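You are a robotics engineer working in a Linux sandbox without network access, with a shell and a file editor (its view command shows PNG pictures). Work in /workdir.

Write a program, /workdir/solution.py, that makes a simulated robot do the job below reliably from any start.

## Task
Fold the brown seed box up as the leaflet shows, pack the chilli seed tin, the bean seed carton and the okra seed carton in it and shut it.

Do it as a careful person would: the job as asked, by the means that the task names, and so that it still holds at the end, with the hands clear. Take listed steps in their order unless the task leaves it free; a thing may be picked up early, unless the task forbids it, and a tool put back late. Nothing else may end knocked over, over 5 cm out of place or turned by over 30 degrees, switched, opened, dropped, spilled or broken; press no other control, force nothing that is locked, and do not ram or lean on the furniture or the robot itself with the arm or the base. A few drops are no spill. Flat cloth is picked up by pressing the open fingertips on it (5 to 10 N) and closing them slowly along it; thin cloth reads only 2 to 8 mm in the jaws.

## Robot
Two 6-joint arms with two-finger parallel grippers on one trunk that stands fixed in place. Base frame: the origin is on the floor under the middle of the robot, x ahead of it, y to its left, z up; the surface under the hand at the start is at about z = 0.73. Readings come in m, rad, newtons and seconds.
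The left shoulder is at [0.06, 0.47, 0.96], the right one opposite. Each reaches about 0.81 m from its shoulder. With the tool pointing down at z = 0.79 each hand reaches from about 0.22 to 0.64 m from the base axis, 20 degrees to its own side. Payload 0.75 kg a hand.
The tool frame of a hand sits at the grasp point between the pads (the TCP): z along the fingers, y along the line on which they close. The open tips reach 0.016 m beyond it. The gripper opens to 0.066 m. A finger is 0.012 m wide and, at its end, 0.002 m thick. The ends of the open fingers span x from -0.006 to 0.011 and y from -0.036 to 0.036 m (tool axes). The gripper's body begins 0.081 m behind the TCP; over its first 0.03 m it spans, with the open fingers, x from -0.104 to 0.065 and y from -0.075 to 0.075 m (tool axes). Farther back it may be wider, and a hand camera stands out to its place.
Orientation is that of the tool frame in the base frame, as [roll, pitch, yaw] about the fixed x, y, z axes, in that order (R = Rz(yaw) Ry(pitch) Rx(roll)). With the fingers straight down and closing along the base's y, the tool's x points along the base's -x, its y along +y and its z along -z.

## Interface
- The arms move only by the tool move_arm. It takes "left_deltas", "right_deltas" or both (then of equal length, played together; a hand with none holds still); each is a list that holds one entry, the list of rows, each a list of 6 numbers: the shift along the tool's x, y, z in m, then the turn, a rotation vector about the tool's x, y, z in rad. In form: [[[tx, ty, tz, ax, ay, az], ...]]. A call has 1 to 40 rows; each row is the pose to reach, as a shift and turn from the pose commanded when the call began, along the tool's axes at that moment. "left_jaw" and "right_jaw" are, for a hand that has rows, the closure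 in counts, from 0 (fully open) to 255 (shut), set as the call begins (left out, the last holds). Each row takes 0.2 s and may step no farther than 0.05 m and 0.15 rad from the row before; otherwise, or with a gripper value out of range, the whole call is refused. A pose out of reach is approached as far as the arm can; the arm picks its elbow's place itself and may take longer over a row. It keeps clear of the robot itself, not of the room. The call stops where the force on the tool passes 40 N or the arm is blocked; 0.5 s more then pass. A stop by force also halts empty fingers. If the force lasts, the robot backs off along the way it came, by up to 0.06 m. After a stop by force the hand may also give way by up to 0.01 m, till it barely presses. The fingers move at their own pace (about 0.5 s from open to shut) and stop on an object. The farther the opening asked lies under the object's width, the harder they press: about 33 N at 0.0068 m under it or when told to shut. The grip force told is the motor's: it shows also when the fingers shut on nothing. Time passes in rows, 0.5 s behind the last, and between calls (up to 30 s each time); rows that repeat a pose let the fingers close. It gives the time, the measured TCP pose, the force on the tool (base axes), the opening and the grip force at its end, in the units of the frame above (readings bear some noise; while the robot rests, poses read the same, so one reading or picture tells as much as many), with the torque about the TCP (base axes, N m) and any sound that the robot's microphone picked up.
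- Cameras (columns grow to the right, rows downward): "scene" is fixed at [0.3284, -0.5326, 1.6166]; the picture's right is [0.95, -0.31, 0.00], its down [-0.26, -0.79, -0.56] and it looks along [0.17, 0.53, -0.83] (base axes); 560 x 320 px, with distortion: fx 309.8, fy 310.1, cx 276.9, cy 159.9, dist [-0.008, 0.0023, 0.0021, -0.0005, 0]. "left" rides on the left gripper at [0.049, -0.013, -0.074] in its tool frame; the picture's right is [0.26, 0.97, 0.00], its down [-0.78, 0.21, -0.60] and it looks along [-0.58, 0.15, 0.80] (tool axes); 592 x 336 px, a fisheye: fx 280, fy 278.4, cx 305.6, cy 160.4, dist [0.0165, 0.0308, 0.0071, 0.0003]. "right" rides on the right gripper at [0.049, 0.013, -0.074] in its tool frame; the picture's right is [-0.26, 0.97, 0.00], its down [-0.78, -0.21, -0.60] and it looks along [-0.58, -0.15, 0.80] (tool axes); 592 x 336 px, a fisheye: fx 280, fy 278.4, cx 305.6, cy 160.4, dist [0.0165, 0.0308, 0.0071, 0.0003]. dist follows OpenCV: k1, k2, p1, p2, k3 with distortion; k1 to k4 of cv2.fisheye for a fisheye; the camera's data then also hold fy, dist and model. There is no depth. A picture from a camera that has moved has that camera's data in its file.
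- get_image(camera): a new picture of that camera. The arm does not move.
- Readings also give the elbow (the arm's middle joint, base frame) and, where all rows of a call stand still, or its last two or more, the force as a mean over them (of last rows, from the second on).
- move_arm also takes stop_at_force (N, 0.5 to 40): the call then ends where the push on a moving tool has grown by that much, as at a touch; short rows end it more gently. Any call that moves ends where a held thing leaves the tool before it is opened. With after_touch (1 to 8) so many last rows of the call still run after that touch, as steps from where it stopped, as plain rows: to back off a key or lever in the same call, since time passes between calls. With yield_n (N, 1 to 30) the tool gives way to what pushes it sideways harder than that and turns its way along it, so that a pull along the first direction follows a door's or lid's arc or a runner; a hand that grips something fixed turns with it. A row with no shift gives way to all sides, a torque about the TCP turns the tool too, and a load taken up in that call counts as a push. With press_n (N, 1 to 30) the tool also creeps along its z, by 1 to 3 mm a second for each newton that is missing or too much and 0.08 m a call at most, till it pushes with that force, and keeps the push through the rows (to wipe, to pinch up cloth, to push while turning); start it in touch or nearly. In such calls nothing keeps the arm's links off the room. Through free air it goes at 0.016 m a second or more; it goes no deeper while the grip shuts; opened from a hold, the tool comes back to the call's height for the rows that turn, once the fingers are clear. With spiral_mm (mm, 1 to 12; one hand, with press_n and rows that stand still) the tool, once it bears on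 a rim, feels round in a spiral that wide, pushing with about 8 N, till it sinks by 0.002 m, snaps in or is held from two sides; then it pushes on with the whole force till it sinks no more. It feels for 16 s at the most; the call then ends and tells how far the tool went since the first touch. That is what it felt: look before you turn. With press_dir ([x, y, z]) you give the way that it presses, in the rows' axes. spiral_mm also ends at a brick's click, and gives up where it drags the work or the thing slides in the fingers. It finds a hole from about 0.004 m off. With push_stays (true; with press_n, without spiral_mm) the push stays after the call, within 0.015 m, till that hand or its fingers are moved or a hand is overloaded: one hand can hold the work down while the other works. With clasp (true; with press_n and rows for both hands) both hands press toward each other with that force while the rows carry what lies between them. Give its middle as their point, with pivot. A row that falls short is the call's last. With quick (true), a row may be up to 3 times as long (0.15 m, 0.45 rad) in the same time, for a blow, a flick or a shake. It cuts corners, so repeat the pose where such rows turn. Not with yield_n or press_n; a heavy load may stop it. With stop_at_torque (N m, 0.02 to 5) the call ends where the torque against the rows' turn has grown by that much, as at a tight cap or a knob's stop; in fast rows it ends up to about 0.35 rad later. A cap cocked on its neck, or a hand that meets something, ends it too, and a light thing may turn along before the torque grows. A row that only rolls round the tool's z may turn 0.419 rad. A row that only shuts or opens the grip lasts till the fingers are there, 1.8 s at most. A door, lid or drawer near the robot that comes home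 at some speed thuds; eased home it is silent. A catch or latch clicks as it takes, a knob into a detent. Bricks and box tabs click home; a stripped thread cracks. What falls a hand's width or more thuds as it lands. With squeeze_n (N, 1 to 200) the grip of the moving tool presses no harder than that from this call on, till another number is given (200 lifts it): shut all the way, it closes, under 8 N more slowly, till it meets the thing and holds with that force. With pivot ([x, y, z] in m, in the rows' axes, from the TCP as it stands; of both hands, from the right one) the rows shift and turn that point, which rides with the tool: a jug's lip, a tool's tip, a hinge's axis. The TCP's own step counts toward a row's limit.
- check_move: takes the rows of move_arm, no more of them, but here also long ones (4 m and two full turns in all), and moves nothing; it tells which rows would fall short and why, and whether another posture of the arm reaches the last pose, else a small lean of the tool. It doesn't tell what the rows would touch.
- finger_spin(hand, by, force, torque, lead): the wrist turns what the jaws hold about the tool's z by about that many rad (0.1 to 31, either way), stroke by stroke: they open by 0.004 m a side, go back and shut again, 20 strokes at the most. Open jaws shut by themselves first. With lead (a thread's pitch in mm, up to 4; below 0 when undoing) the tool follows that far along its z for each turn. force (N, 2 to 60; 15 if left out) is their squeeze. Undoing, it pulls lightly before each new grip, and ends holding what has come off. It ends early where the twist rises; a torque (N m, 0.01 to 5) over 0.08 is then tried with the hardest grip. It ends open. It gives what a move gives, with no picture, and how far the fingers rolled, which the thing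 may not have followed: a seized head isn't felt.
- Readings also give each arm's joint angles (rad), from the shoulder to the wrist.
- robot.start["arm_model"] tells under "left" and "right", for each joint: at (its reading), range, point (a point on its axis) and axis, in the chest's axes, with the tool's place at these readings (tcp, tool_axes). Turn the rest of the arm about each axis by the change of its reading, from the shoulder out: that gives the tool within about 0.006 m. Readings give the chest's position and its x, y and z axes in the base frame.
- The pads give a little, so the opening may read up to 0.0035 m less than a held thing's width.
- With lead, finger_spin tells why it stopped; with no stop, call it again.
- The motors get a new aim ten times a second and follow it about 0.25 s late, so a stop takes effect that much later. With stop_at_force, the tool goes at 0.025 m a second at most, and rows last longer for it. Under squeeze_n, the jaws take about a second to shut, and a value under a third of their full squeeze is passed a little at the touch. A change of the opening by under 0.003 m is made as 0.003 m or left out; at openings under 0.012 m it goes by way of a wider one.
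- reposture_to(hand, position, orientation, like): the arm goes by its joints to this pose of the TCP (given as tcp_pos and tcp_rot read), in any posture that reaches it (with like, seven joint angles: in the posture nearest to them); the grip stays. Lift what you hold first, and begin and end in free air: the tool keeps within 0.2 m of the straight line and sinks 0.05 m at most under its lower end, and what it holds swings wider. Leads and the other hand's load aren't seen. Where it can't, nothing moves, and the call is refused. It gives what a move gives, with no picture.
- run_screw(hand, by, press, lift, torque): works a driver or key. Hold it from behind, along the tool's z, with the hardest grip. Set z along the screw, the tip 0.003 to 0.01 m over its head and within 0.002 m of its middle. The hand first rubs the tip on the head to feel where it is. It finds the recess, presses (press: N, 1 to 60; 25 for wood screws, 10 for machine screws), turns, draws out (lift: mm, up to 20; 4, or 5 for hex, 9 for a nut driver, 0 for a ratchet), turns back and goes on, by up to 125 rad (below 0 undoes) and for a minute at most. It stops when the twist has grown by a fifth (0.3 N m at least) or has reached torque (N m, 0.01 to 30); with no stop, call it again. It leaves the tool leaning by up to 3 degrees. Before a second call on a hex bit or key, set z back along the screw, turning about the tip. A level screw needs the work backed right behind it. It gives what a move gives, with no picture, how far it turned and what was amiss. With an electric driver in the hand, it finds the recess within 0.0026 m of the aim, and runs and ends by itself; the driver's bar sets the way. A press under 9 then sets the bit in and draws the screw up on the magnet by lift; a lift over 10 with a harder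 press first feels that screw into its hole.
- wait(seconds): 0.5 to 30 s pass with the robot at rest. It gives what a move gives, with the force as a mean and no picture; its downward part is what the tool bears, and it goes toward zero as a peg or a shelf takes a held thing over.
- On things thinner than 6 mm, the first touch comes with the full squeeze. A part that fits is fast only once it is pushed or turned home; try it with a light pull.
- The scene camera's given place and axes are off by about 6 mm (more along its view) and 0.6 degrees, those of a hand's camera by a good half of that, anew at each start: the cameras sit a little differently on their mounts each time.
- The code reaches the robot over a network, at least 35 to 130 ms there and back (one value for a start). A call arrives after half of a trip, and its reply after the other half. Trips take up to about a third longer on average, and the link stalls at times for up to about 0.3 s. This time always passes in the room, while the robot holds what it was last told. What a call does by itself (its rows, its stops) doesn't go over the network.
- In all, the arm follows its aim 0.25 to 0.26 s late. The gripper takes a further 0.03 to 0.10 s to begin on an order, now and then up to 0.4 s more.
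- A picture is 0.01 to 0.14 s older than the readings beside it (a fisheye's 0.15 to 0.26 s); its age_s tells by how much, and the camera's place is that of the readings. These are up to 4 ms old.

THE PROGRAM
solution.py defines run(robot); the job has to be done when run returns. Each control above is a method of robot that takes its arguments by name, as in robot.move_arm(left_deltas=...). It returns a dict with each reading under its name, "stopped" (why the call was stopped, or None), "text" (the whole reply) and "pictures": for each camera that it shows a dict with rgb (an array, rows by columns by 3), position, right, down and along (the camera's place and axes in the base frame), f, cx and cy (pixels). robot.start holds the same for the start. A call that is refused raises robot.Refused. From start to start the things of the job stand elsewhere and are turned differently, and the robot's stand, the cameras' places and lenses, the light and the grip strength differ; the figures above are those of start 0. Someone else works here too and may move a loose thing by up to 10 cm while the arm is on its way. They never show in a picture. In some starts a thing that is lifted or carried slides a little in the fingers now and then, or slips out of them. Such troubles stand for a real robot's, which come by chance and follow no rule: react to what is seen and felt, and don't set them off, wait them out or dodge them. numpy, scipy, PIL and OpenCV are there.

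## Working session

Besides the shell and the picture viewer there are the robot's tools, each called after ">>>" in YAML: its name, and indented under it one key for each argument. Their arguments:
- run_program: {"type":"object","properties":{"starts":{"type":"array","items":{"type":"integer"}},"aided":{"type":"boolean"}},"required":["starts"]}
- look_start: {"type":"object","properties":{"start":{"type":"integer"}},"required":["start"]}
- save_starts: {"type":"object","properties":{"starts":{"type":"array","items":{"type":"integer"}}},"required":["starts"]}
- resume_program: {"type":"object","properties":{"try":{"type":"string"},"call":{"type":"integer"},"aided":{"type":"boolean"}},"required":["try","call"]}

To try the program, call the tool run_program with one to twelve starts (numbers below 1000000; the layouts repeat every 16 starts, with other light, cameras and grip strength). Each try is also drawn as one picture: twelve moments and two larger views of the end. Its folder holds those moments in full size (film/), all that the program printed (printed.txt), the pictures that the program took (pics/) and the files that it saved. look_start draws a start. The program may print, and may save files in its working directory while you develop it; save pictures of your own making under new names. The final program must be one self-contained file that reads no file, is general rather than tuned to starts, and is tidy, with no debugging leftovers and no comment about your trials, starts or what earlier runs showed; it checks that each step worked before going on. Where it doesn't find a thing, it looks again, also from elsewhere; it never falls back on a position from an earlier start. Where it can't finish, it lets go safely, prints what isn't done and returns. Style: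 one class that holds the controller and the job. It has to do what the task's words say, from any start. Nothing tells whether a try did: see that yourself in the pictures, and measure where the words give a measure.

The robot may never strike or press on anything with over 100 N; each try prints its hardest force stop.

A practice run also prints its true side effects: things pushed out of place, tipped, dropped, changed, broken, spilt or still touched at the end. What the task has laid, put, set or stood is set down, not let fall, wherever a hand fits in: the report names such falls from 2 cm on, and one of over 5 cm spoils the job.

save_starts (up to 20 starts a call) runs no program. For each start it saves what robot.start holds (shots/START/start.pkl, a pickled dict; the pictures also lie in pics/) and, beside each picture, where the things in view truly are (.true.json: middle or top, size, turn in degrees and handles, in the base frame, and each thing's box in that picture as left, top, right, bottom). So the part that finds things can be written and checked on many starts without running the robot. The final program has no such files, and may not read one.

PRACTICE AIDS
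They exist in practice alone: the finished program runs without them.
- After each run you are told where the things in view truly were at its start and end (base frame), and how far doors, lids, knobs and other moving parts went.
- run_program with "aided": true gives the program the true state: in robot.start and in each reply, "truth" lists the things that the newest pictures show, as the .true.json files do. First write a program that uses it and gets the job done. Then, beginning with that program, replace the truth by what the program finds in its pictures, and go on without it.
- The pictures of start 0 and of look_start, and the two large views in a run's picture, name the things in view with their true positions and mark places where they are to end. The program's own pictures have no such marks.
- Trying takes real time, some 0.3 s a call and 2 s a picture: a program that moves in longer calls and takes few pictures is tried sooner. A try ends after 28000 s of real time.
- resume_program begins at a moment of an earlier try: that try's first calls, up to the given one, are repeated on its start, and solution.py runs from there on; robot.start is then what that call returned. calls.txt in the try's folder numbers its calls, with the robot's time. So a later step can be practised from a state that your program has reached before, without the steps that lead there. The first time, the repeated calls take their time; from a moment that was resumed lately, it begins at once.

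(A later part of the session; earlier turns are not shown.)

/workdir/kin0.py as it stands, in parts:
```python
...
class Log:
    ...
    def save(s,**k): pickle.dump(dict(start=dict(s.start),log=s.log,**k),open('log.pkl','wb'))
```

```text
truly, at the start (base frame, m): brown seed box middle [0.354, 0.048, 0.731], turned 151.0 degrees; chilli seed tin middle [0.388, 0.344, 0.74], turned -98.0 degrees; brown seed box inside top [0.354, 0.047, 0.733], turned 151.0 degrees; bean seed carton middle [0.339, -0.321, 0.74], turned -114.0 degrees; okra seed carton middle [0.423, -0.289, 0.74], turned -116.0 degrees; brown seed box front wall middle [0.4, 0.133, 0.731], turned to -0.0 degrees (shut 90.0, open 0.0); brown seed box wall top middle [0.413, 0.157, 0.731], turned to -0.0 degrees (shut 90.0, open 0.0); brown seed box inner wall middle [0.426, 0.18, 0.731], turned to 0.0 degrees (shut 90.0, open 0.0); brown seed box left lid wing middle [0.356, -0.168, 0.731], turned to 0.0 degrees (shut 90.0, open 0.0); brown seed box left front ear middle [0.502, 0.079, 0.731], turned to -0.0 degrees (shut 90.0, open 0.0); brown seed box right front ear middle [0.299, 0.189, 0.731], turned to -0.0 degrees (shut 90.0, open 0.0); brown seed box left side middle [0.456, -0.007, 0.731], turned to 0.0 degrees (shut 90.0, open 0.0); brown seed box left back ear middle [0.41, -0.09, 0.731], turned to 0.0 degrees (shut 90.0, open 0.0); brown seed box right side middle [0.253, 0.104, 0.731], turned to 0.0 degrees (shut 90.0, open 0.0); brown seed box lid middle [0.265, -0.115, 0.731], turned to -0.0 degrees (shut 90.0, open 0.0); brown seed box back wall middle [0.309, -0.036, 0.731], turned to -0.0 degrees (shut 90.0, open 0.0)
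truly, at the end (base frame, m): brown seed box wall top middle [0.398, 0.15, 0.78], turned to 80.4 degrees (shut 90.0, open 0.0); brown seed box back wall middle [0.394, 0.009, 0.756], turned to 87.5 degrees (shut 90.0, open 0.0); brown seed box front wall middle [0.398, 0.154, 0.756], turned to 89.5 degrees (shut 90.0, open 0.0); brown seed box inner wall middle [0.398, 0.147, 0.757], turned to 98.6 degrees (shut 90.0, open 0.0); brown seed box lid flap middle [0.397, 0.142, 0.755], turned to 85.3 degrees (shut 90.0, open 0.0); brown seed box lid middle [0.396, 0.075, 0.777], turned to 94.4 degrees (shut 90.0, open 0.0); brown seed box left side middle [0.487, 0.079, 0.756], turned to 90.0 degrees (shut 90.0, open 0.0); brown seed box right side middle [0.304, 0.084, 0.756], turned to 89.9 degrees (shut 90.0, open 0.0)
truly, parts that move: brown seed box front wall turns from 90 (shut) to 0 (open) degrees: -0 at the start, -0 to 90.3 on the way, 89.5 at the end; brown seed box wall top turns from 90 (shut) to 0 (open) degrees: -0 at the start, -0 to 97.8 on the way, 80.4 at the end; brown seed box inner wall turns from 90 (shut) to 0 (open) degrees: 0 at the start, 0 to 110.2 on the way, 98.6 at the end; brown seed box left lid wing turns from 90 (shut) to 0 (open) degrees: 0 at the start, 0 to 167.1 on the way, 95.2 at the end; brown seed box left front ear turns from 90 (shut) to 0 (open) degrees: -0 at the start, -32.8 to 147.9 on the way, 89.6 at the end; brown seed box right front ear turns from 90 (shut) to 0 (open) degrees: -0 at the start, -32.9 to 148.1 on the way, 89.6 at the end; brown seed box left side turns from 90 (shut) to 0 (open) degrees: 0 at the start, 0 to 149.4 on the way, 90 at the end; brown seed box left back ear turns from 90 (shut) to 0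 (open) degrees: 0 at the start, -33.4 to 147.7 on the way, 89.4 at the end
The box is folded, packed and shut.

start 17005: the program ran to its end; ended at 1038 s after 412 calls; force stops 0; side effects: none; picture: runs/092_start17005/film.png
truly, at the start (base frame, m): brown seed box middle [0.378, 0.092, 0.731], turned 151.0 degrees; chilli seed tin middle [0.425, 0.348, 0.74], turned -83.0 degrees; brown seed box inside top [0.377, 0.091, 0.733], turned 151.0 degrees; bean seed carton middle [0.342, -0.252, 0.74], turned -95.0 degrees; okra seed carton middle [0.438, -0.245, 0.74], turned -99.0 degrees; brown seed box left lid wing middle [0.38, -0.124, 0.731], turned to 0.0 degrees (shut 90.0, open 0.0); brown seed box lid middle [0.289, -0.071, 0.731], turned to -0.0 degrees (shut 90.0, open 0.0); brown seed box front wall middle [0.424, 0.176, 0.731], turned to -0.0 degrees (shut 90.0, open 0.0); brown seed box wall top middle [0.437, 0.2, 0.731], turned to -0.0 degrees (shut 90.0, open 0.0); brown seed box right front ear middle [0.323, 0.233, 0.731], turned to -0.0 degrees (shut 90.0, open 0.0); brown seed box inner wall middle [0.45, 0.224, 0.731], turned to -0.0 degrees (shut 90.0, open 0.0); brown seed box back wall middle [0.332, 0.008, 0.731], turned to -0.0 degrees (shut 90.0, open 0.0); brown seed box left back ear middle [0.434, -0.047, 0.731], turned to 0.0 degrees (shut 90.0, open 0.0); brown seed box lid flap middle [0.248, -0.147, 0.731], turned to -0.0 degrees (shut 90.0, open 0.0); brown seed box right side middle [0.276, 0.148, 0.731], turned to 0.0 degrees (shut 90.0, open 0.0); brown seed box right lid wing middle [0.195, -0.024, 0.731], turned to 0.0 degrees (shut 90.0, open 0.0)
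truly, at the end (base frame, m): brown seed box wall top middle [0.401, 0.144, 0.78], turned to 79.6 degrees (shut 90.0, open 0.0); brown seed box back wall middle [0.395, 0.003, 0.756], turned to 87.5 degrees (shut 90.0, open 0.0); brown seed box front wall middle [0.401, 0.147, 0.756], turned to 89.5 degrees (shut 90.0, open 0.0); brown seed box inner wall middle [0.401, 0.14, 0.757], turned to 99.4 degrees (shut 90.0, open 0.0); brown seed box lid flap middle [0.4, 0.135, 0.755], turned to 85.3 degrees (shut 90.0, open 0.0); brown seed box lid middle [0.398, 0.068, 0.777], turned to 94.4 degrees (shut 90.0, open 0.0); brown seed box left side middle [0.489, 0.071, 0.756], turned to 89.7 degrees (shut 90.0, open 0.0); brown seed box right side middle [0.306, 0.079, 0.756], turned to 89.9 degrees (shut 90.0, open 0.0)
truly, parts that move: brown seed box left lid wing turns from 90 (shut) to 0 (open) degrees: 0 at the start, 0 to 170.8 on the way, 97.9 at the end; brown seed box lid turns from 90 (shut) to 0 (open) degrees: -0 at the start, -0 to 94.4 on the way, 94.4 at the end; brown seed box front wall turns from 90 (shut) to 0 (open) degrees: -0 at the start, -0 to 90.3 on the way, 89.5 at the end; brown seed box wall top turns from 90 (shut) to 0 (open) degrees: -0 at the start, -0 to 97 on the way, 79.6 at the end; brown seed box right front ear turns from 90 (shut) to 0 (open) degrees: -0 at the start, -39.3 to 149 on the way, 89.6 at the end; brown seed box inner wall turns from 90 (shut) to 0 (open) degrees: -0 at the start, -0 to 110.3 on the way, 99.4 at the end; brown seed box back wall turns from 90 (shut) to 0 (open) degrees: -0 at the start, -2.6 to 90.5 on the way, 87.5 at the end; brown seed box left back ear turns from 90 (shut) to 0 (open) degrees: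 0 at the start, -30.3 to 147.1 on the way, 89.4 at the end
The box is folded, packed and shut.

start 18014: the program ran to its end; ended at 1064 s after 426 calls; force stops 0; side effects: none; picture: runs/092_start18014/film.png
truly, at the start (base frame, m): brown seed box middle [0.358, -0.017, 0.731], turned -88.0 degrees; chilli seed tin middle [0.395, 0.308, 0.74], turned -80.0 degrees; brown seed box inside top [0.359, -0.017, 0.733], turned -88.0 degrees; bean seed carton middle [0.352, -0.334, 0.74], turned -68.0 degrees; okra seed carton middle [0.45, -0.311, 0.74], turned -93.0 degrees; brown seed box left back ear middle [0.449, 0.101, 0.731], turned to 0.0 degrees (shut 90.0, open 0.0); brown seed box left side middle [0.354, 0.099, 0.731], turned to 0.0 degrees (shut 90.0, open 0.0); brown seed box back wall middle [0.453, -0.014, 0.731], turned to -0.0 degrees (shut 90.0, open 0.0); brown seed box left lid wing middle [0.544, 0.093, 0.731], turned to 0.0 degrees (shut 90.0, open 0.0); brown seed box left front ear middle [0.257, 0.096, 0.731], turned to -0.0 degrees (shut 90.0, open 0.0); brown seed box lid middle [0.544, -0.012, 0.731], turned to -0.0 degrees (shut 90.0, open 0.0); brown seed box front wall middle [0.262, -0.02, 0.731], turned to -0.0 degrees (shut 90.0, open 0.0); brown seed box wall top middle [0.234, -0.021, 0.731], turned to -0.0 degrees (shut 90.0, open 0.0); brown seed box right back ear middle [0.456, -0.13, 0.731], turned to 0.0 degrees (shut 90.0, open 0.0); brown seed box right side middle [0.361, -0.133, 0.731], turned to 0.0 degrees (shut 90.0, open 0.0); brown seed box inner wall middle [0.208, -0.021, 0.731], turned to -0.0 degrees (shut 90.0, open 0.0)
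truly, at the end (base frame, m): brown seed box wall top middle [0.399, 0.143, 0.78], turned to 81.2 degrees (shut 90.0, open 0.0); brown seed box back wall middle [0.394, 0.002, 0.756], turned to 87.5 degrees (shut 90.0, open 0.0); brown seed box front wall middle [0.399, 0.146, 0.756], turned to 89.5 degrees (shut 90.0, open 0.0); brown seed box inner wall middle [0.398, 0.139, 0.757], turned to 97.8 degrees (shut 90.0, open 0.0); brown seed box lid flap middle [0.398, 0.135, 0.757], turned to 85.8 degrees (shut 90.0, open 0.0); brown seed box lid middle [0.396, 0.067, 0.778], turned to 93.9 degrees (shut 90.0, open 0.0); brown seed box left side middle [0.488, 0.072, 0.756], turned to 89.8 degrees (shut 90.0, open 0.0); brown seed box right side middle [0.305, 0.077, 0.756], turned to 89.5 degrees (shut 90.0, open 0.0)
truly, parts that move: brown seed box left back ear turns from 90 (shut) to 0 (open) degrees: 0 at the start, -31.6 to 147.6 on the way, 89.4 at the end; brown seed box left side turns from 90 (shut) to 0 (open) degrees: 0 at the start, -0.1 to 149 on the way, 89.8 at the end; brown seed box back wall turns from 90 (shut) to 0 (open) degrees: -0 at the start, -3.1 to 90.5 on the way, 87.5 at the end; brown seed box left lid wing turns from 90 (shut) to 0 (open) degrees: 0 at the start, 0 to 167.5 on the way, 96.6 at the end; brown seed box left front ear turns from 90 (shut) to 0 (open) degrees: -0 at the start, -31.1 to 148.3 on the way, 89.6 at the end; brown seed box lid turns from 90 (shut) to 0 (open) degrees: -0 at the start, -0 to 93.9 on the way, 93.9 at the end; brown seed box front wall turns from 90 (shut) to 0 (open) degrees: -0 at the start, -0 to 90 on the way, 89.5 at the end; brown seed box wall top turns from 90 (shut) to 0 (open) degrees: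 -0 at the start, -0 to 96.3 on the way, 81.2 at the end
Letting go, as a move was cut short: stopped in row 7 (left hand): the held thing left the tool; the commanded pose is now the measured one.
The box is folded, packed and shut.

start 19007: the program ran to its end; ended at 1063 s after 411 calls; force stops 0; side effects: none; picture: runs/092_start19007/film.png
truly, at the start (base frame, m): brown seed box middle [0.367, 0.106, 0.731], turned -169.0 degrees; chilli seed tin middle [0.388, 0.343, 0.74], turned -67.0 degrees; brown seed box inside top [0.367, 0.104, 0.733], turned -169.0 degrees; bean seed carton middle [0.343, -0.266, 0.74], turned -81.0 degrees; okra seed carton middle [0.435, -0.269, 0.74], turned -96.0 degrees; brown seed box right lid wing middle [0.301, -0.1, 0.731], turned to 0.0 degrees (shut 90.0, open 0.0); brown seed box lid middle [0.403, -0.077, 0.731], turned to -0.0 degrees (shut 90.0, open 0.0); brown seed box lid flap middle [0.42, -0.161, 0.731], turned to -0.0 degrees (shut 90.0, open 0.0); brown seed box right back ear middle [0.272, -0.01, 0.731], turned to 0.0 degrees (shut 90.0, open 0.0); brown seed box back wall middle [0.386, 0.012, 0.731], turned to -0.0 degrees (shut 90.0, open 0.0); brown seed box front wall middle [0.348, 0.2, 0.731], turned to -0.0 degrees (shut 90.0, open 0.0); brown seed box wall top middle [0.343, 0.227, 0.731], turned to -0.0 degrees (shut 90.0, open 0.0); brown seed box right side middle [0.254, 0.084, 0.731], turned to 0.0 degrees (shut 90.0, open 0.0); brown seed box right front ear middle [0.235, 0.179, 0.731], turned to -0.0 degrees (shut 90.0, open 0.0); brown seed box inner wall middle [0.338, 0.253, 0.731], turned to 0.0 degrees (shut 90.0, open 0.0); brown seed box left lid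 wing middle [0.507, -0.059, 0.731], turned to 0.0 degrees (shut 90.0, open 0.0)
truly, at the end (base frame, m): brown seed box wall top middle [0.39, 0.154, 0.78], turned to 80.5 degrees (shut 90.0, open 0.0); brown seed box back wall middle [0.389, 0.013, 0.756], turned to 87.5 degrees (shut 90.0, open 0.0); brown seed box front wall middle [0.39, 0.157, 0.756], turned to 89.5 degrees (shut 90.0, open 0.0); brown seed box inner wall middle [0.39, 0.15, 0.757], turned to 98.7 degrees (shut 90.0, open 0.0); brown seed box lid flap middle [0.39, 0.145, 0.755], turned to 84.8 degrees (shut 90.0, open 0.0); brown seed box lid middle [0.389, 0.078, 0.777], turned to 94.6 degrees (shut 90.0, open 0.0); brown seed box left side middle [0.481, 0.084, 0.756], turned to 89.9 degrees (shut 90.0, open 0.0); brown seed box right side middle [0.298, 0.086, 0.756], turned to 90.0 degrees (shut 90.0, open 0.0); box leaflet middle [0.819, 0.091, 0.867], turned -80.0 degrees
truly, parts that move: brown seed box right lid wing turns from 90 (shut) to 0 (open) degrees: 0 at the start, 0 to 169.1 on the way, 96.4 at the end; brown seed box lid turns from 90 (shut) to 0 (open) degrees: -0 at the start, -0 to 94.6 on the way, 94.6 at the end; brown seed box lid flap turns from 90 (shut) to 0 (open) degrees: -0 at the start, -0 to 118.9 on the way, 84.8 at the end; brown seed box right back ear turns from 90 (shut) to 0 (open) degrees: 0 at the start, -37.5 to 147.2 on the way, 89.4 at the end; brown seed box back wall turns from 90 (shut) to 0 (open) degrees: -0 at the start, -2.8 to 90.5 on the way, 87.5 at the end; brown seed box front wall turns from 90 (shut) to 0 (open) degrees: -0 at the start, -0 to 90 on the way, 89.5 at the end; brown seed box wall top turns from 90 (shut) to 0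 (open) degrees: -0 at the start, -0 to 97.8 on the way, 80.5 at the end; brown seed box right side turns from 90 (shut) to 0 (open) degrees: 0 at the start, 0 to 150.4 on the way, 90 at the end
The box is folded, packed and shut.

start 20009: the program ran to its end; ended at 1094 s after 413 calls; force stops 0; side effects: none; picture: runs/092_start20009/film.png
truly, at the start (base frame, m): brown seed box middle [0.408, 0.04, 0.731], turned -168.0 degrees; chilli seed tin middle [0.451, 0.321, 0.74], turned -93.0 degrees; brown seed box inside top [0.409, 0.038, 0.733], turned -168.0 degrees; bean seed carton middle [0.419, -0.319, 0.74], turned -98.0 degrees; okra seed carton middle [0.512, -0.312, 0.74], turned -92.0 degrees; brown seed box lid flap middle [0.463, -0.227, 0.731], turned to -0.0 degrees (shut 90.0, open 0.0); brown seed box right lid wing middle [0.343, -0.167, 0.731], turned to 0.0 degrees (shut 90.0, open 0.0); brown seed box lid middle [0.446, -0.143, 0.731], turned to -0.0 degrees (shut 90.0, open 0.0); brown seed box right back ear middle [0.314, -0.077, 0.731], turned to 0.0 degrees (shut 90.0, open 0.0); brown seed box back wall middle [0.428, -0.054, 0.731], turned to -0.0 degrees (shut 90.0, open 0.0); brown seed box left lid wing middle [0.549, -0.125, 0.731], turned to 0.0 degrees (shut 90.0, open 0.0); brown seed box right front ear middle [0.276, 0.112, 0.731], turned to -0.0 degrees (shut 90.0, open 0.0); brown seed box wall top middle [0.384, 0.16, 0.731], turned to -0.0 degrees (shut 90.0, open 0.0); brown seed box front wall middle [0.389, 0.134, 0.731], turned to -0.0 degrees (shut 90.0, open 0.0); brown seed box inner wall middle [0.378, 0.187, 0.731], turned to 0.0 degrees (shut 90.0, open 0.0); brown seed box right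 side middle [0.295, 0.016, 0.731], turned to 0.0 degrees (shut 90.0, open 0.0)
truly, at the end (base frame, m): brown seed box wall top middle [0.39, 0.144, 0.78], turned to 81.0 degrees (shut 90.0, open 0.0); brown seed box back wall middle [0.388, 0.003, 0.756], turned to 87.5 degrees (shut 90.0, open 0.0); brown seed box front wall middle [0.39, 0.148, 0.756], turned to 89.5 degrees (shut 90.0, open 0.0); brown seed box inner wall middle [0.39, 0.141, 0.757], turned to 98.0 degrees (shut 90.0, open 0.0); brown seed box lid flap middle [0.39, 0.136, 0.755], turned to 85.0 degrees (shut 90.0, open 0.0); brown seed box lid middle [0.389, 0.069, 0.777], turned to 94.7 degrees (shut 90.0, open 0.0); brown seed box left side middle [0.481, 0.074, 0.756], turned to 89.9 degrees (shut 90.0, open 0.0); brown seed box right side middle [0.298, 0.077, 0.756], turned to 89.7 degrees (shut 90.0, open 0.0)
truly, parts that move: brown seed box lid flap turns from 90 (shut) to 0 (open) degrees: -0 at the start, -0 to 121 on the way, 85 at the end; brown seed box right lid wing turns from 90 (shut) to 0 (open) degrees: 0 at the start, 0 to 164.2 on the way, 90.9 at the end; brown seed box lid turns from 90 (shut) to 0 (open) degrees: -0 at the start, -0.1 to 94.7 on the way, 94.7 at the end; brown seed box right back ear turns from 90 (shut) to 0 (open) degrees: 0 at the start, -33.4 to 146.9 on the way, 89.4 at the end; brown seed box back wall turns from 90 (shut) to 0 (open) degrees: -0 at the start, -2.6 to 90.5 on the way, 87.5 at the end; brown seed box left lid wing turns from 90 (shut) to 0 (open) degrees: 0 at the start, 0 to 163.9 on the way, 94.1 at the end; brown seed box right front ear turns from 90 (shut) to 0 (open) degrees: -0 at the start, -32.8 to 148.6 on the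 way, 89.6 at the end; brown seed box wall top turns from 90 (shut) to 0 (open) degrees: -0 at the start, -0 to 96.6 on the way, 81 at the end
The box is folded, packed and shut.

start 21010: the program ran to its end; ended at 1044 s after 420 calls; force stops 0; side effects: none; picture: runs/092_start21010/film.png
truly, at the start (base frame, m): brown seed box middle [0.3, 0.098, 0.731], turned -50.0 degrees; chilli seed tin middle [0.334, 0.417, 0.74], turned -92.0 degrees; brown seed box inside top [0.301, 0.099, 0.733], turned -50.0 degrees; bean seed carton middle [0.289, -0.208, 0.74], turned -99.0 degrees; okra seed carton middle [0.383, -0.216, 0.74], turned -76.0 degrees; brown seed box right front ear middle [0.3, -0.053, 0.731], turned to -0.0 degrees (shut 90.0, open 0.0); brown seed box front wall middle [0.227, 0.036, 0.731], turned to -0.0 degrees (shut 90.0, open 0.0); brown seed box right side middle [0.375, 0.01, 0.731], turned to 0.0 degrees (shut 90.0, open 0.0); brown seed box wall top middle [0.206, 0.018, 0.731], turned to -0.0 degrees (shut 90.0, open 0.0); brown seed box inner wall middle [0.185, 0.001, 0.731], turned to -0.0 degrees (shut 90.0, open 0.0); brown seed box right back ear middle [0.447, 0.072, 0.731], turned to 0.0 degrees (shut 90.0, open 0.0); brown seed box left front ear middle [0.151, 0.123, 0.731], turned to -0.0 degrees (shut 90.0, open 0.0); brown seed box back wall middle [0.373, 0.16, 0.731], turned to -0.0 degrees (shut 90.0, open 0.0); brown seed box left side middle [0.225, 0.186, 0.731], turned to 0.0 degrees (shut 90.0, open 0.0); brown seed box left back ear middle [0.297, 0.248, 0.731], turned to 0.0 degrees (shut 90.0, open 0.0); brown seed box lid middle [0.442, 0.219, 0.731], turned to -0.0 degrees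 (shut 90.0, open 0.0)
truly, at the end (base frame, m): brown seed box wall top middle [0.39, 0.157, 0.78], turned to 81.6 degrees (shut 90.0, open 0.0); brown seed box front wall middle [0.39, 0.16, 0.756], turned to 89.5 degrees (shut 90.0, open 0.0); brown seed box inner wall middle [0.39, 0.153, 0.757], turned to 97.5 degrees (shut 90.0, open 0.0); brown seed box back wall middle [0.387, 0.015, 0.756], turned to 87.5 degrees (shut 90.0, open 0.0); brown seed box lid flap middle [0.39, 0.148, 0.756], turned to 85.6 degrees (shut 90.0, open 0.0); brown seed box lid middle [0.388, 0.081, 0.778], turned to 94.1 degrees (shut 90.0, open 0.0); brown seed box left side middle [0.48, 0.086, 0.756], turned to 89.8 degrees (shut 90.0, open 0.0); brown seed box right side middle [0.297, 0.09, 0.756], turned to 89.7 degrees (shut 90.0, open 0.0); box leaflet middle [0.781, 0.211, 0.867], turned -94.0 degrees; blue cloth middle [0.489, -0.389, 0.747], its own corners [[0.475, -0.384, 0.731], [0.542, -0.405, 0.731], [0.606, -0.356, 0.731], [0.414, -0.334, 0.731]], 28% lying open
truly, parts that move: brown seed box right front ear turns from 90 (shut) to 0 (open) degrees: -0 at the start, -34.8 to 147.7 on the way, 89.6 at the end; brown seed box front wall turns from 90 (shut) to 0 (open) degrees: -0 at the start, -0 to 90 on the way, 89.5 at the end; brown seed box right side turns from 90 (shut) to 0 (open) degrees: 0 at the start, 0 to 149.9 on the way, 89.7 at the end; brown seed box wall top turns from 90 (shut) to 0 (open) degrees: -0 at the start, -0 to 96.5 on the way, 81.6 at the end; brown seed box inner wall turns from 90 (shut) to 0 (open) degrees: -0 at the start, -0 to 109.4 on the way, 97.5 at the end; brown seed box right back ear turns from 90 (shut) to 0 (open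) degrees: 0 at the start, -35.4 to 147.1 on the way, 89.4 at the end; brown seed box left front ear turns from 90 (shut) to 0 (open) degrees: -0 at the start, -27.9 to 147.6 on the way, 89.6 at the end; brown seed box back wall turns from 90 (shut) to 0 (open) degrees: -0 at the start, -3.1 to 90.5 on the way, 87.5 at the end
Letting go, as a move was cut short: left hand out of reach, approached as far as the arm can: row 5 (row 5: the arm would meet the robot's body; short by 0.009 m and 0.0 rad).
The box is folded, packed and shut.
```

```bash
cd /workdir && python3 -c "
from PIL import Image,ImageDraw
import glob
ds=sorted(glob.glob('runs/092_*'))
A=Image.new('RGB',(470*3,267*4)); B=Image.new('RGB',(440*3,275*4))
for i,d in enumerate(ds):
    f=sorted(glob.glob(d+'/pics/*_left.png'))[-2]
    im=Image.open(f).convert('RGB').resize((470,267),Image.LANCZOS); ImageDraw.Draw(im).text((3,3),d[14:],fill='red'); A.paste(im,((i%3)*470,(i//3)*267))
    im=Image.open(sorted(glob.glob(d+'/film/*.png'))[-1]).convert('RGB').resize((440,275),Image.LANCZOS); ImageDraw.Draw(im).text((3,3),d[14:],fill='red'); B.paste(im,((i%3)*440,(i//3)*275))
A.save('/tmp/a.png'); B.save('/tmp/b.png')
"
```

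```text
(no output)
```

View /tmp/a.png

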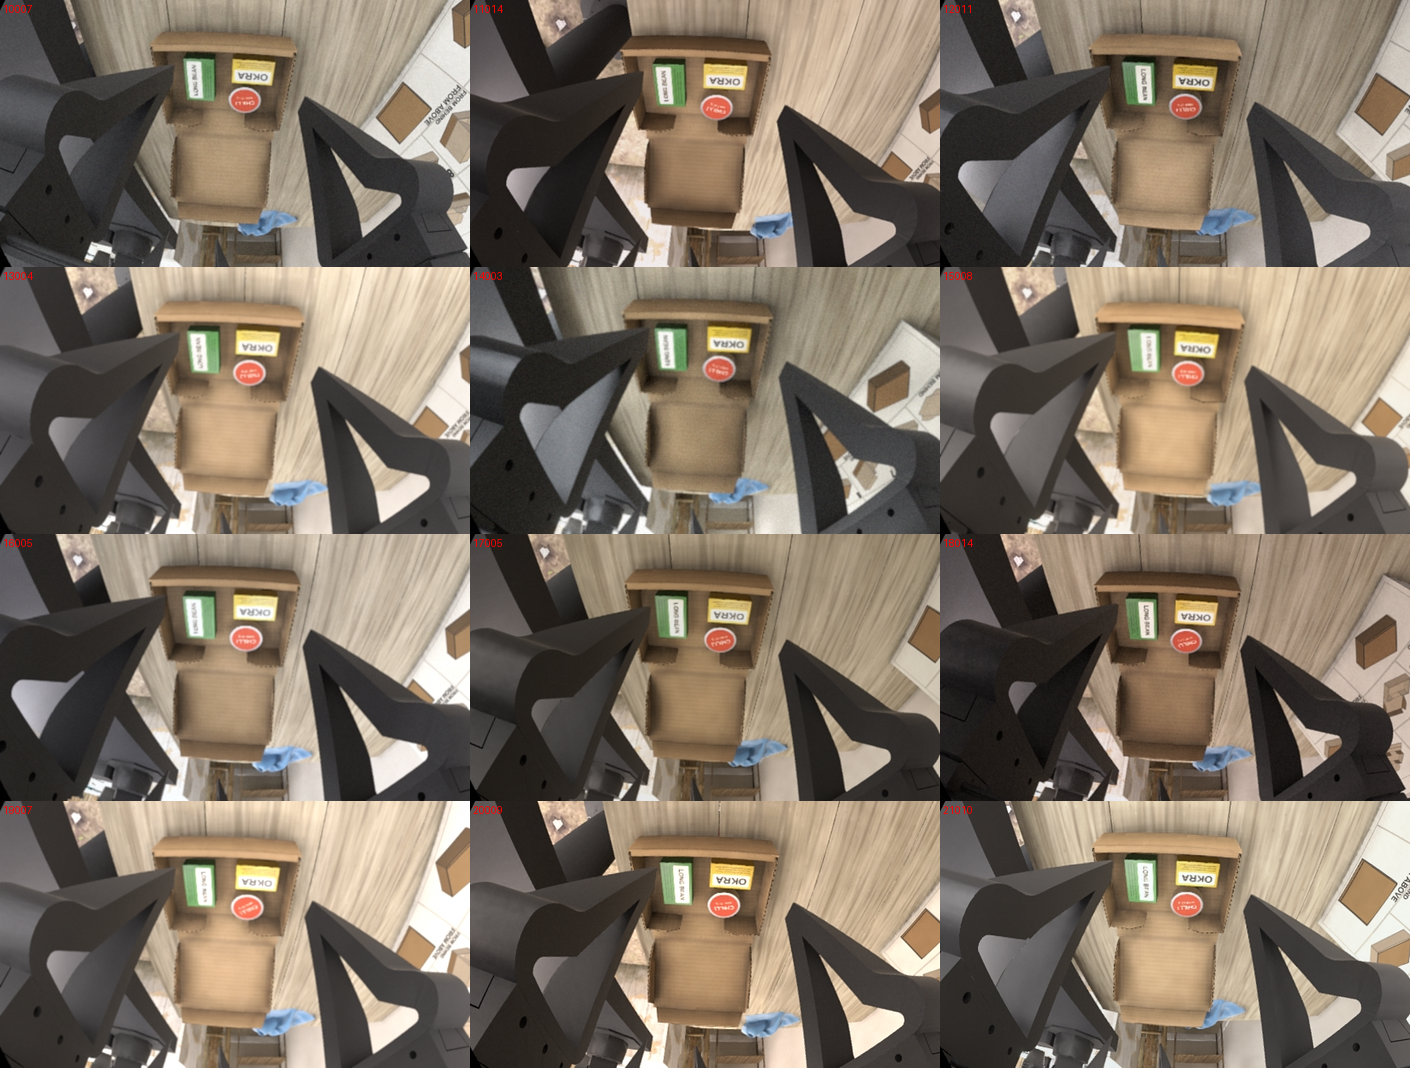

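View /tmp/b.png

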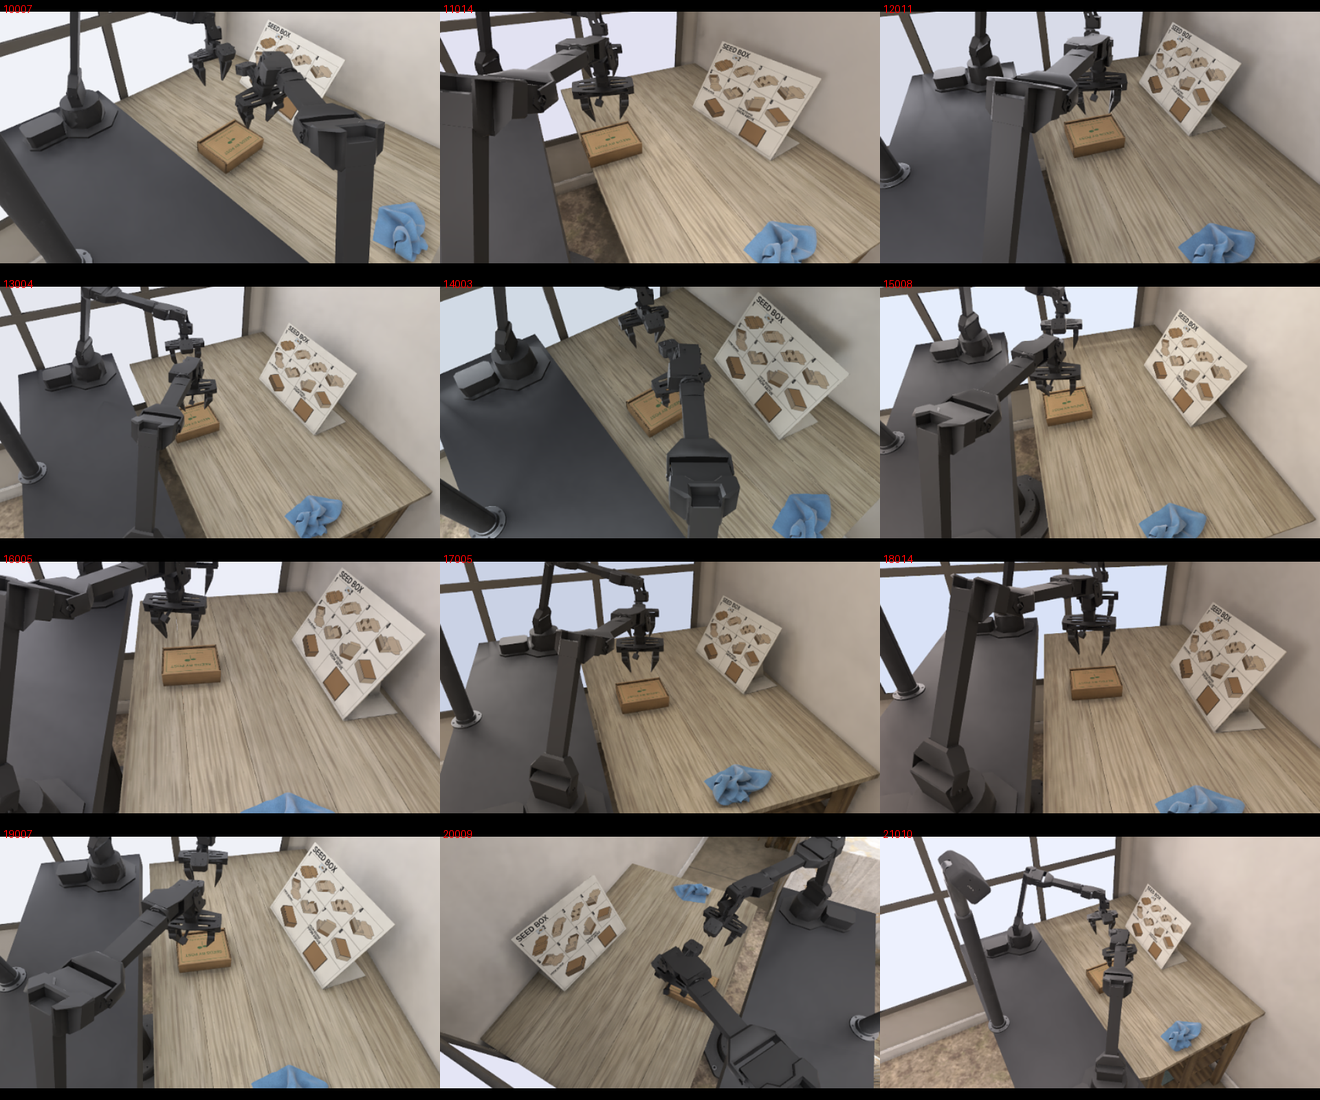

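```bash
cd /workdir && cmp solution.py runs/092_start10007/solution.py && echo same; grep -n "open(\|pickle\|truth\|imwrite\|\.save(\|^class \|^import \|^from \|print(" solution.py; python3 -c "print([n%16 for n in (22001,23012,24008,25002)])"
```

```text
same
7:import itertools
8:from contextlib import contextmanager
9:from functools import partial
10:from types import SimpleNamespace
12:import cv2
13:import numpy as np
14:from scipy.linalg import block_diag
15:from scipy.spatial.transform import Rotation
281:class SeedBoxJob:
545:                print(f"While letting go, {trouble}.")
869:            print(f"Letting go, as {trouble}.")
1540:                print(f"Gave up, as {trouble}. Not done: {', '.join(name for name, _ in steps[index:])}.")
1542:        print("The box is folded, packed and shut.")
[1, 4, 8, 10]
```

>>> run_program:
  starts: [22001,23012,24008,25002]

```text
start 22001: the program ran to its end; ended at 1030 s after 411 calls; force stops 0; side effects: none; picture: runs/093_start22001/film.png
truly, at the start (base frame, m): brown seed box middle [0.47, 0.056, 0.731], turned 157.0 degrees; chilli seed tin middle [0.421, 0.32, 0.74], turned -94.0 degrees; brown seed box inside top [0.469, 0.054, 0.733], turned 157.0 degrees; bean seed carton middle [0.408, -0.302, 0.74], turned -116.0 degrees; okra seed carton middle [0.503, -0.27, 0.74], turned -87.0 degrees; brown seed box right front ear middle [0.401, 0.191, 0.731], turned to -0.0 degrees (shut 90.0, open 0.0); brown seed box right side middle [0.363, 0.101, 0.731], turned to 0.0 degrees (shut 90.0, open 0.0); brown seed box right lid wing middle [0.299, -0.077, 0.731], turned to 0.0 degrees (shut 90.0, open 0.0); brown seed box lid middle [0.397, -0.115, 0.731], turned to -0.0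 degrees (shut 90.0, open 0.0); brown seed box lid flap middle [0.363, -0.194, 0.731], turned to -0.0 degrees (shut 90.0, open 0.0); brown seed box front wall middle [0.507, 0.144, 0.731], turned to -0.0 degrees (shut 90.0, open 0.0); brown seed box wall top middle [0.518, 0.169, 0.731], turned to -0.0 degrees (shut 90.0, open 0.0); brown seed box inner wall middle [0.528, 0.194, 0.731], turned to 0.0 degrees (shut 90.0, open 0.0); brown seed box back wall middle [0.432, -0.032, 0.731], turned to -0.0 degrees (shut 90.0, open 0.0); brown seed box right back ear middle [0.326, 0.014, 0.731], turned to 0.0 degrees (shut 90.0, open 0.0); brown seed box left lid wing middle [0.492, -0.159, 0.731], turned to 0.0 degrees (shut 90.0, open 0.0)
truly, at the end (base frame, m): brown seed box wall top middle [0.392, 0.153, 0.78], turned to 80.5 degrees (shut 90.0, open 0.0); brown seed box back wall middle [0.387, 0.012, 0.756], turned to 87.5 degrees (shut 90.0, open 0.0); brown seed box front wall middle [0.392, 0.156, 0.756], turned to 89.5 degrees (shut 90.0, open 0.0); brown seed box inner wall middle [0.392, 0.149, 0.757], turned to 98.5 degrees (shut 90.0, open 0.0); brown seed box lid flap middle [0.392, 0.145, 0.757], turned to 85.9 degrees (shut 90.0, open 0.0); brown seed box lid middle [0.389, 0.077, 0.778], turned to 93.8 degrees (shut 90.0, open 0.0); brown seed box right lid wing middle [0.305, 0.083, 0.76], turned to 97.2 degrees (shut 90.0, open 0.0); brown seed box right side middle [0.298, 0.088, 0.756], turned to 89.8 degrees (shut 90.0, open 0.0); brown seed box left side middle [0.481, 0.081, 0.756], turned to 89.9 degrees (shut 90.0, open 0.0)
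truly, parts that move: brown seed box right front ear turns from 90 (shut) to 0 (open) degrees: -0 at the start, -31 to 148.3 on the way, 89.6 at the end; brown seed box right side turns from 90 (shut) to 0 (open) degrees: 0 at the start, 0 to 149 on the way, 89.8 at the end; brown seed box right lid wing turns from 90 (shut) to 0 (open) degrees: 0 at the start, 0 to 168.6 on the way, 97.2 at the end; brown seed box lid turns from 90 (shut) to 0 (open) degrees: -0 at the start, -0.1 to 93.8 on the way, 93.8 at the end; brown seed box lid flap turns from 90 (shut) to 0 (open) degrees: -0 at the start, -0 to 116.1 on the way, 85.9 at the end; brown seed box front wall turns from 90 (shut) to 0 (open) degrees: -0 at the start, -0.1 to 90.2 on the way, 89.5 at the end; brown seed box wall top turns from 90 (shut) to 0 (open) degrees: -0 at the start, -0 to 96.9 on the way, 80.5 at the end; brown seed box inner wall turns from 90 (shut) to 0 (open) degrees: 0 at the start, 0 to 110.2 on the way, 98.5 at the end
The box is folded, packed and shut.

start 23012: the program ran to its end; ended at 1033 s after 412 calls; force stops 0; side effects: none; picture: runs/093_start23012/film.png
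truly, at the start (base frame, m): brown seed box middle [0.349, 0.119, 0.731], turned 150.0 degrees; chilli seed tin middle [0.421, 0.348, 0.74], turned -75.0 degrees; brown seed box inside top [0.348, 0.118, 0.733], turned 150.0 degrees; bean seed carton middle [0.338, -0.237, 0.74], turned -112.0 degrees; okra seed carton middle [0.461, -0.278, 0.74], turned -84.0 degrees; brown seed box front wall middle [0.398, 0.202, 0.731], turned to -0.0 degrees (shut 90.0, open 0.0); brown seed box wall top middle [0.411, 0.226, 0.731], turned to -0.0 degrees (shut 90.0, open 0.0); brown seed box inner wall middle [0.425, 0.249, 0.731], turned to -0.0 degrees (shut 90.0, open 0.0); brown seed box right front ear middle [0.299, 0.262, 0.731], turned to -0.0 degrees (shut 90.0, open 0.0); brown seed box right side middle [0.249, 0.178, 0.731], turned to 0.0 degrees (shut 90.0, open 0.0); brown seed box left front ear middle [0.498, 0.145, 0.731], turned to -0.0 degrees (shut 90.0, open 0.0); brown seed box left side middle [0.449, 0.061, 0.731], turned to -0.0 degrees (shut 90.0, open 0.0); brown seed box back wall middle [0.301, 0.037, 0.731], turned to -0.0 degrees (shut 90.0, open 0.0); brown seed box right back ear middle [0.202, 0.095, 0.731], turned to 0.0 degrees (shut 90.0, open 0.0); brown seed box left lid wing middle [0.345, -0.097, 0.731], turned to 0.0 degrees (shut 90.0, open 0.0); brown seed box left back ear middle [0.401, -0.021, 0.731], turned to 0.0 degrees (shut 90.0, open 0.0)
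truly, at the end (base frame, m): brown seed box wall top middle [0.401, 0.146, 0.78], turned to 78.5 degrees (shut 90.0, open 0.0); brown seed box back wall middle [0.399, 0.005, 0.756], turned to 87.5 degrees (shut 90.0, open 0.0); brown seed box front wall middle [0.402, 0.149, 0.756], turned to 89.5 degrees (shut 90.0, open 0.0); brown seed box inner wall middle [0.401, 0.142, 0.757], turned to 100.4 degrees (shut 90.0, open 0.0); brown seed box lid flap middle [0.401, 0.138, 0.755], turned to 85.2 degrees (shut 90.0, open 0.0); brown seed box lid middle [0.4, 0.071, 0.777], turned to 94.5 degrees (shut 90.0, open 0.0); brown seed box right side middle [0.309, 0.079, 0.756], turned to 89.9 degrees (shut 90.0, open 0.0); brown seed box left side middle [0.492, 0.076, 0.756], turned to 89.9 degrees (shut 90.0, open 0.0); box leaflet middle [0.834, 0.214, 0.867], turned -107.0 degrees
truly, parts that move: brown seed box front wall turns from 90 (shut) to 0 (open) degrees: -0 at the start, -0 to 90.2 on the way, 89.5 at the end; brown seed box wall top turns from 90 (shut) to 0 (open) degrees: -0 at the start, -0.1 to 90 on the way, 78.5 at the end; brown seed box inner wall turns from 90 (shut) to 0 (open) degrees: -0 at the start, -0 to 110 on the way, 100.4 at the end; brown seed box right front ear turns from 90 (shut) to 0 (open) degrees: -0 at the start, -38.2 to 148.3 on the way, 89.6 at the end; brown seed box right side turns from 90 (shut) to 0 (open) degrees: 0 at the start, 0 to 150.7 on the way, 89.9 at the end; brown seed box left front ear turns from 90 (shut) to 0 (open) degrees: -0 at the start, -35 to 148.4 on the way, 89.6 at the end; brown seed box left side turns from 90 (shut) to 0 (open) degrees: -0 at the start, -0 to 149.9 on the way, 89.9 at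 the end; brown seed box back wall turns from 90 (shut) to 0 (open) degrees: -0 at the start, -3.6 to 90.5 on the way, 87.5 at the end
The box is folded, packed and shut.

start 24008: the program ran to its end; ended at 325 s after 149 calls; force stops 4, the hardest at 40 N; side effects: none; picture: runs/093_start24008/film.png
truly, at the start (base frame, m): brown seed box middle [0.361, 0.052, 0.731], turned -176.0 degrees; chilli seed tin middle [0.417, 0.306, 0.74], turned -98.0 degrees; brown seed box inside top [0.362, 0.051, 0.733], turned -176.0 degrees; bean seed carton middle [0.369, -0.314, 0.74], turned -72.0 degrees; okra seed carton middle [0.454, -0.296, 0.74], turned -98.0 degrees; brown seed box lid flap middle [0.381, -0.219, 0.731], turned to -0.0 degrees (shut 90.0, open 0.0); brown seed box lid middle [0.375, -0.133, 0.731], turned to -0.0 degrees (shut 90.0, open 0.0); brown seed box front wall middle [0.354, 0.148, 0.731], turned to -0.0 degrees (shut 90.0, open 0.0); brown seed box wall top middle [0.352, 0.175, 0.731], turned to -0.0 degrees (shut 90.0, open 0.0); brown seed box inner wall middle [0.351, 0.202, 0.731], turned to 0.0 degrees (shut 90.0, open 0.0); brown seed box right lid wing middle [0.27, -0.144, 0.731], turned to 0.0 degrees (shut 90.0, open 0.0); brown seed box left lid wing middle [0.48, -0.129, 0.731], turned to 0.0 degrees (shut 90.0, open 0.0); brown seed box right front ear middle [0.239, 0.141, 0.731], turned to -0.0 degrees (shut 90.0, open 0.0); brown seed box back wall middle [0.368, -0.043, 0.731], turned to -0.0 degrees (shut 90.0, open 0.0); brown seed box right side middle [0.246, 0.044, 0.731], turned to 0.0 degrees (shut 90.0, open 0.0); brown seed box left front ear middle [0.47, 0.158, 0.731], turned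 to -0.0 degrees (shut 90.0, open 0.0)
truly, at the end (base frame, m): brown seed box middle [0.398, 0.011, 0.732], turned -103.0 degrees; chilli seed tin middle [0.417, 0.306, 0.74], turned -98.0 degrees; brown seed box inside top [0.4, 0.011, 0.733], turned -103.0 degrees; bean seed carton middle [0.369, -0.314, 0.74], turned -72.0 degrees; okra seed carton middle [0.454, -0.296, 0.74], turned -98.0 degrees; brown seed box left side middle [0.42, 0.103, 0.755], turned to 82.6 degrees (shut 90.0, open 0.0); brown seed box right side middle [0.377, -0.081, 0.755], turned to 82.6 degrees (shut 90.0, open 0.0); brown seed box left front ear middle [0.325, 0.126, 0.755], turned to -0.8 degrees (shut 90.0, open 0.0); brown seed box right front ear middle [0.282, -0.059, 0.755], turned to -0.7 degrees (shut 90.0, open 0.0); brown seed box left back ear middle [0.512, 0.082, 0.755], turned to -0.8 degrees (shut 90.0, open 0.0); brown seed box right back ear middle [0.469, -0.103, 0.755], turned to -0.7 degrees (shut 90.0, open 0.0); brown seed box front wall middle [0.305, 0.033, 0.732], turned to 0.1 degrees (shut 90.0, open 0.0); brown seed box back wall middle [0.492, -0.011, 0.732], turned to -0.0 degrees (shut 90.0, open 0.0); brown seed box wall top middle [0.278, 0.039, 0.732], turned to 0.0 degrees (shut 90.0, open 0.0); brown seed box inner wall middle [0.252, 0.045, 0.732], turned to -0.0 degrees (shut 90.0, open 0.0); brown seed box right lid wing middle [0.559, -0.134, 0.732], turned to 0.3 degrees (shut 90.0, open 0.0)
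truly, parts that move: brown seed box lid flap turns from 90 (shut) to 0 (open) degrees: -0 at the start, -0 to 0.1 on the way, 0.1 at the end; brown seed box lid turns from 90 (shut) to 0 (open) degrees: -0 at the start, -0 to 0.1 on the way, 0.1 at the end; brown seed box front wall turns from 90 (shut) to 0 (open) degrees: -0 at the start, -0 to 0.1 on the way, 0.1 at the end; brown seed box wall top turns from 90 (shut) to 0 (open) degrees: -0 at the start, -0 to -0 on the way, 0 at the end; brown seed box inner wall turns from 90 (shut) to 0 (open) degrees: 0 at the start, 0 to 0 on the way, -0 at the end; brown seed box right lid wing turns from 90 (shut) to 0 (open) degrees: 0 at the start, 0 to 0.3 on the way, 0.3 at the end; brown seed box left lid wing turns from 90 (shut) to 0 (open) degrees: 0 at the start, 0 to 0.2 on the way, 0.2 at the end; brown seed box right front ear turns from 90 (shut) to 0 (open) degrees: -0 at the start, -8.7 to 0.1 on the way, -0.7 at the end
Letting go, as a move was cut short: stopped in row 18 (right hand): the force on the tool passed its limit at 40 N (the readings are from after the stop); the commanded pose is now the measured one.
Letting go, as a move was cut short: stopped in row 18 (right hand): the force on the tool passed its limit at 40 N (the readings are from after the stop); the commanded pose is now the measured one.
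Letting go, as a move was cut short: stopped in row 18 (right hand): the force on the tool passed its limit at 40 N (the readings are from after the stop); the commanded pose is now the measured one.
Letting go, as a move was cut short: stopped in row 18 (right hand): the force on the tool passed its limit at 40 N (the readings are from after the stop); the commanded pose is now the measured one.
Gave up, as setting the sides upright did not work. Not done: folding the sides, folding the ears, folding the front wall, locking the inner wall, folding the flap and the wings, folding the back wall, packing the okra seed carton, packing the bean seed carton, packing the chilli seed tin, shutting the box.

start 25002: the program ran to its end; ended at 1010 s after 402 calls; force stops 0; side effects: none; picture: runs/093_start25002/film.png
truly, at the start (base frame, m): brown seed box middle [0.445, 0.115, 0.731], turned 171.0 degrees; chilli seed tin middle [0.392, 0.349, 0.74], turned -96.0 degrees; brown seed box inside top [0.445, 0.113, 0.733], turned 171.0 degrees; bean seed carton middle [0.367, -0.229, 0.74], turned -99.0 degrees; okra seed carton middle [0.464, -0.248, 0.74], turned -125.0 degrees; brown seed box lid flap middle [0.4, -0.154, 0.731], turned to -0.0 degrees (shut 90.0, open 0.0); brown seed box lid middle [0.414, -0.069, 0.731], turned to -0.0 degrees (shut 90.0, open 0.0); brown seed box right lid wing middle [0.31, -0.055, 0.731], turned to 0.0 degrees (shut 90.0, open 0.0); brown seed box left lid wing middle [0.518, -0.089, 0.731], turned to 0.0 degrees (shut 90.0, open 0.0); brown seed box right front ear middle [0.347, 0.23, 0.731], turned to -0.0 degrees (shut 90.0, open 0.0); brown seed box right side middle [0.331, 0.134, 0.731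], turned to 0.0 degrees (shut 90.0, open 0.0); brown seed box back wall middle [0.429, 0.02, 0.731], turned to -0.0 degrees (shut 90.0, open 0.0); brown seed box front wall middle [0.461, 0.209, 0.731], turned to -0.0 degrees (shut 90.0, open 0.0); brown seed box wall top middle [0.465, 0.236, 0.731], turned to -0.0 degrees (shut 90.0, open 0.0); brown seed box inner wall middle [0.47, 0.263, 0.731], turned to 0.0 degrees (shut 90.0, open 0.0); brown seed box right back ear middle [0.315, 0.04, 0.731], turned to 0.0 degrees (shut 90.0, open 0.0)
truly, at the end (base frame, m): brown seed box wall top middle [0.393, 0.148, 0.78], turned to 80.4 degrees (shut 90.0, open 0.0); brown seed box front wall middle [0.393, 0.152, 0.756], turned to 89.5 degrees (shut 90.0, open 0.0); brown seed box back wall middle [0.391, 0.007, 0.756], turned to 87.5 degrees (shut 90.0, open 0.0); brown seed box inner wall middle [0.393, 0.144, 0.757], turned to 98.6 degrees (shut 90.0, open 0.0); brown seed box lid flap middle [0.393, 0.14, 0.755], turned to 85.3 degrees (shut 90.0, open 0.0); brown seed box lid middle [0.392, 0.073, 0.777], turned to 94.4 degrees (shut 90.0, open 0.0); brown seed box left side middle [0.483, 0.078, 0.756], turned to 90.0 degrees (shut 90.0, open 0.0); brown seed box right side middle [0.3, 0.081, 0.756], turned to 89.8 degrees (shut 90.0, open 0.0); box leaflet middle [0.821, 0.116, 0.867], turned -77.0 degrees
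truly, parts that move: brown seed box lid flap turns from 90 (shut) to 0 (open) degrees: -0 at the start, -0 to 111.5 on the way, 85.3 at the end; brown seed box lid turns from 90 (shut) to 0 (open) degrees: -0 at the start, -0.1 to 94.4 on the way, 94.4 at the end; brown seed box right lid wing turns from 90 (shut) to 0 (open) degrees: 0 at the start, 0 to 163.5 on the way, 93.8 at the end; brown seed box left lid wing turns from 90 (shut) to 0 (open) degrees: 0 at the start, 0 to 167.1 on the way, 95.9 at the end; brown seed box right front ear turns from 90 (shut) to 0 (open) degrees: -0 at the start, -31.2 to 148.2 on the way, 89.6 at the end; brown seed box right side turns from 90 (shut) to 0 (open) degrees: 0 at the start, 0 to 149 on the way, 89.8 at the end; brown seed box back wall turns from 90 (shut) to 0 (open) degrees: -0 at the start, -2.6 to 90.5 on the way, 87.5 at the end; brown seed box front wall turns from 90 (shut) to 0 (open) degrees: -0 at the start, -0 to 90.2 on the way, 89.5 at the end
The box is folded, packed and shut.
```

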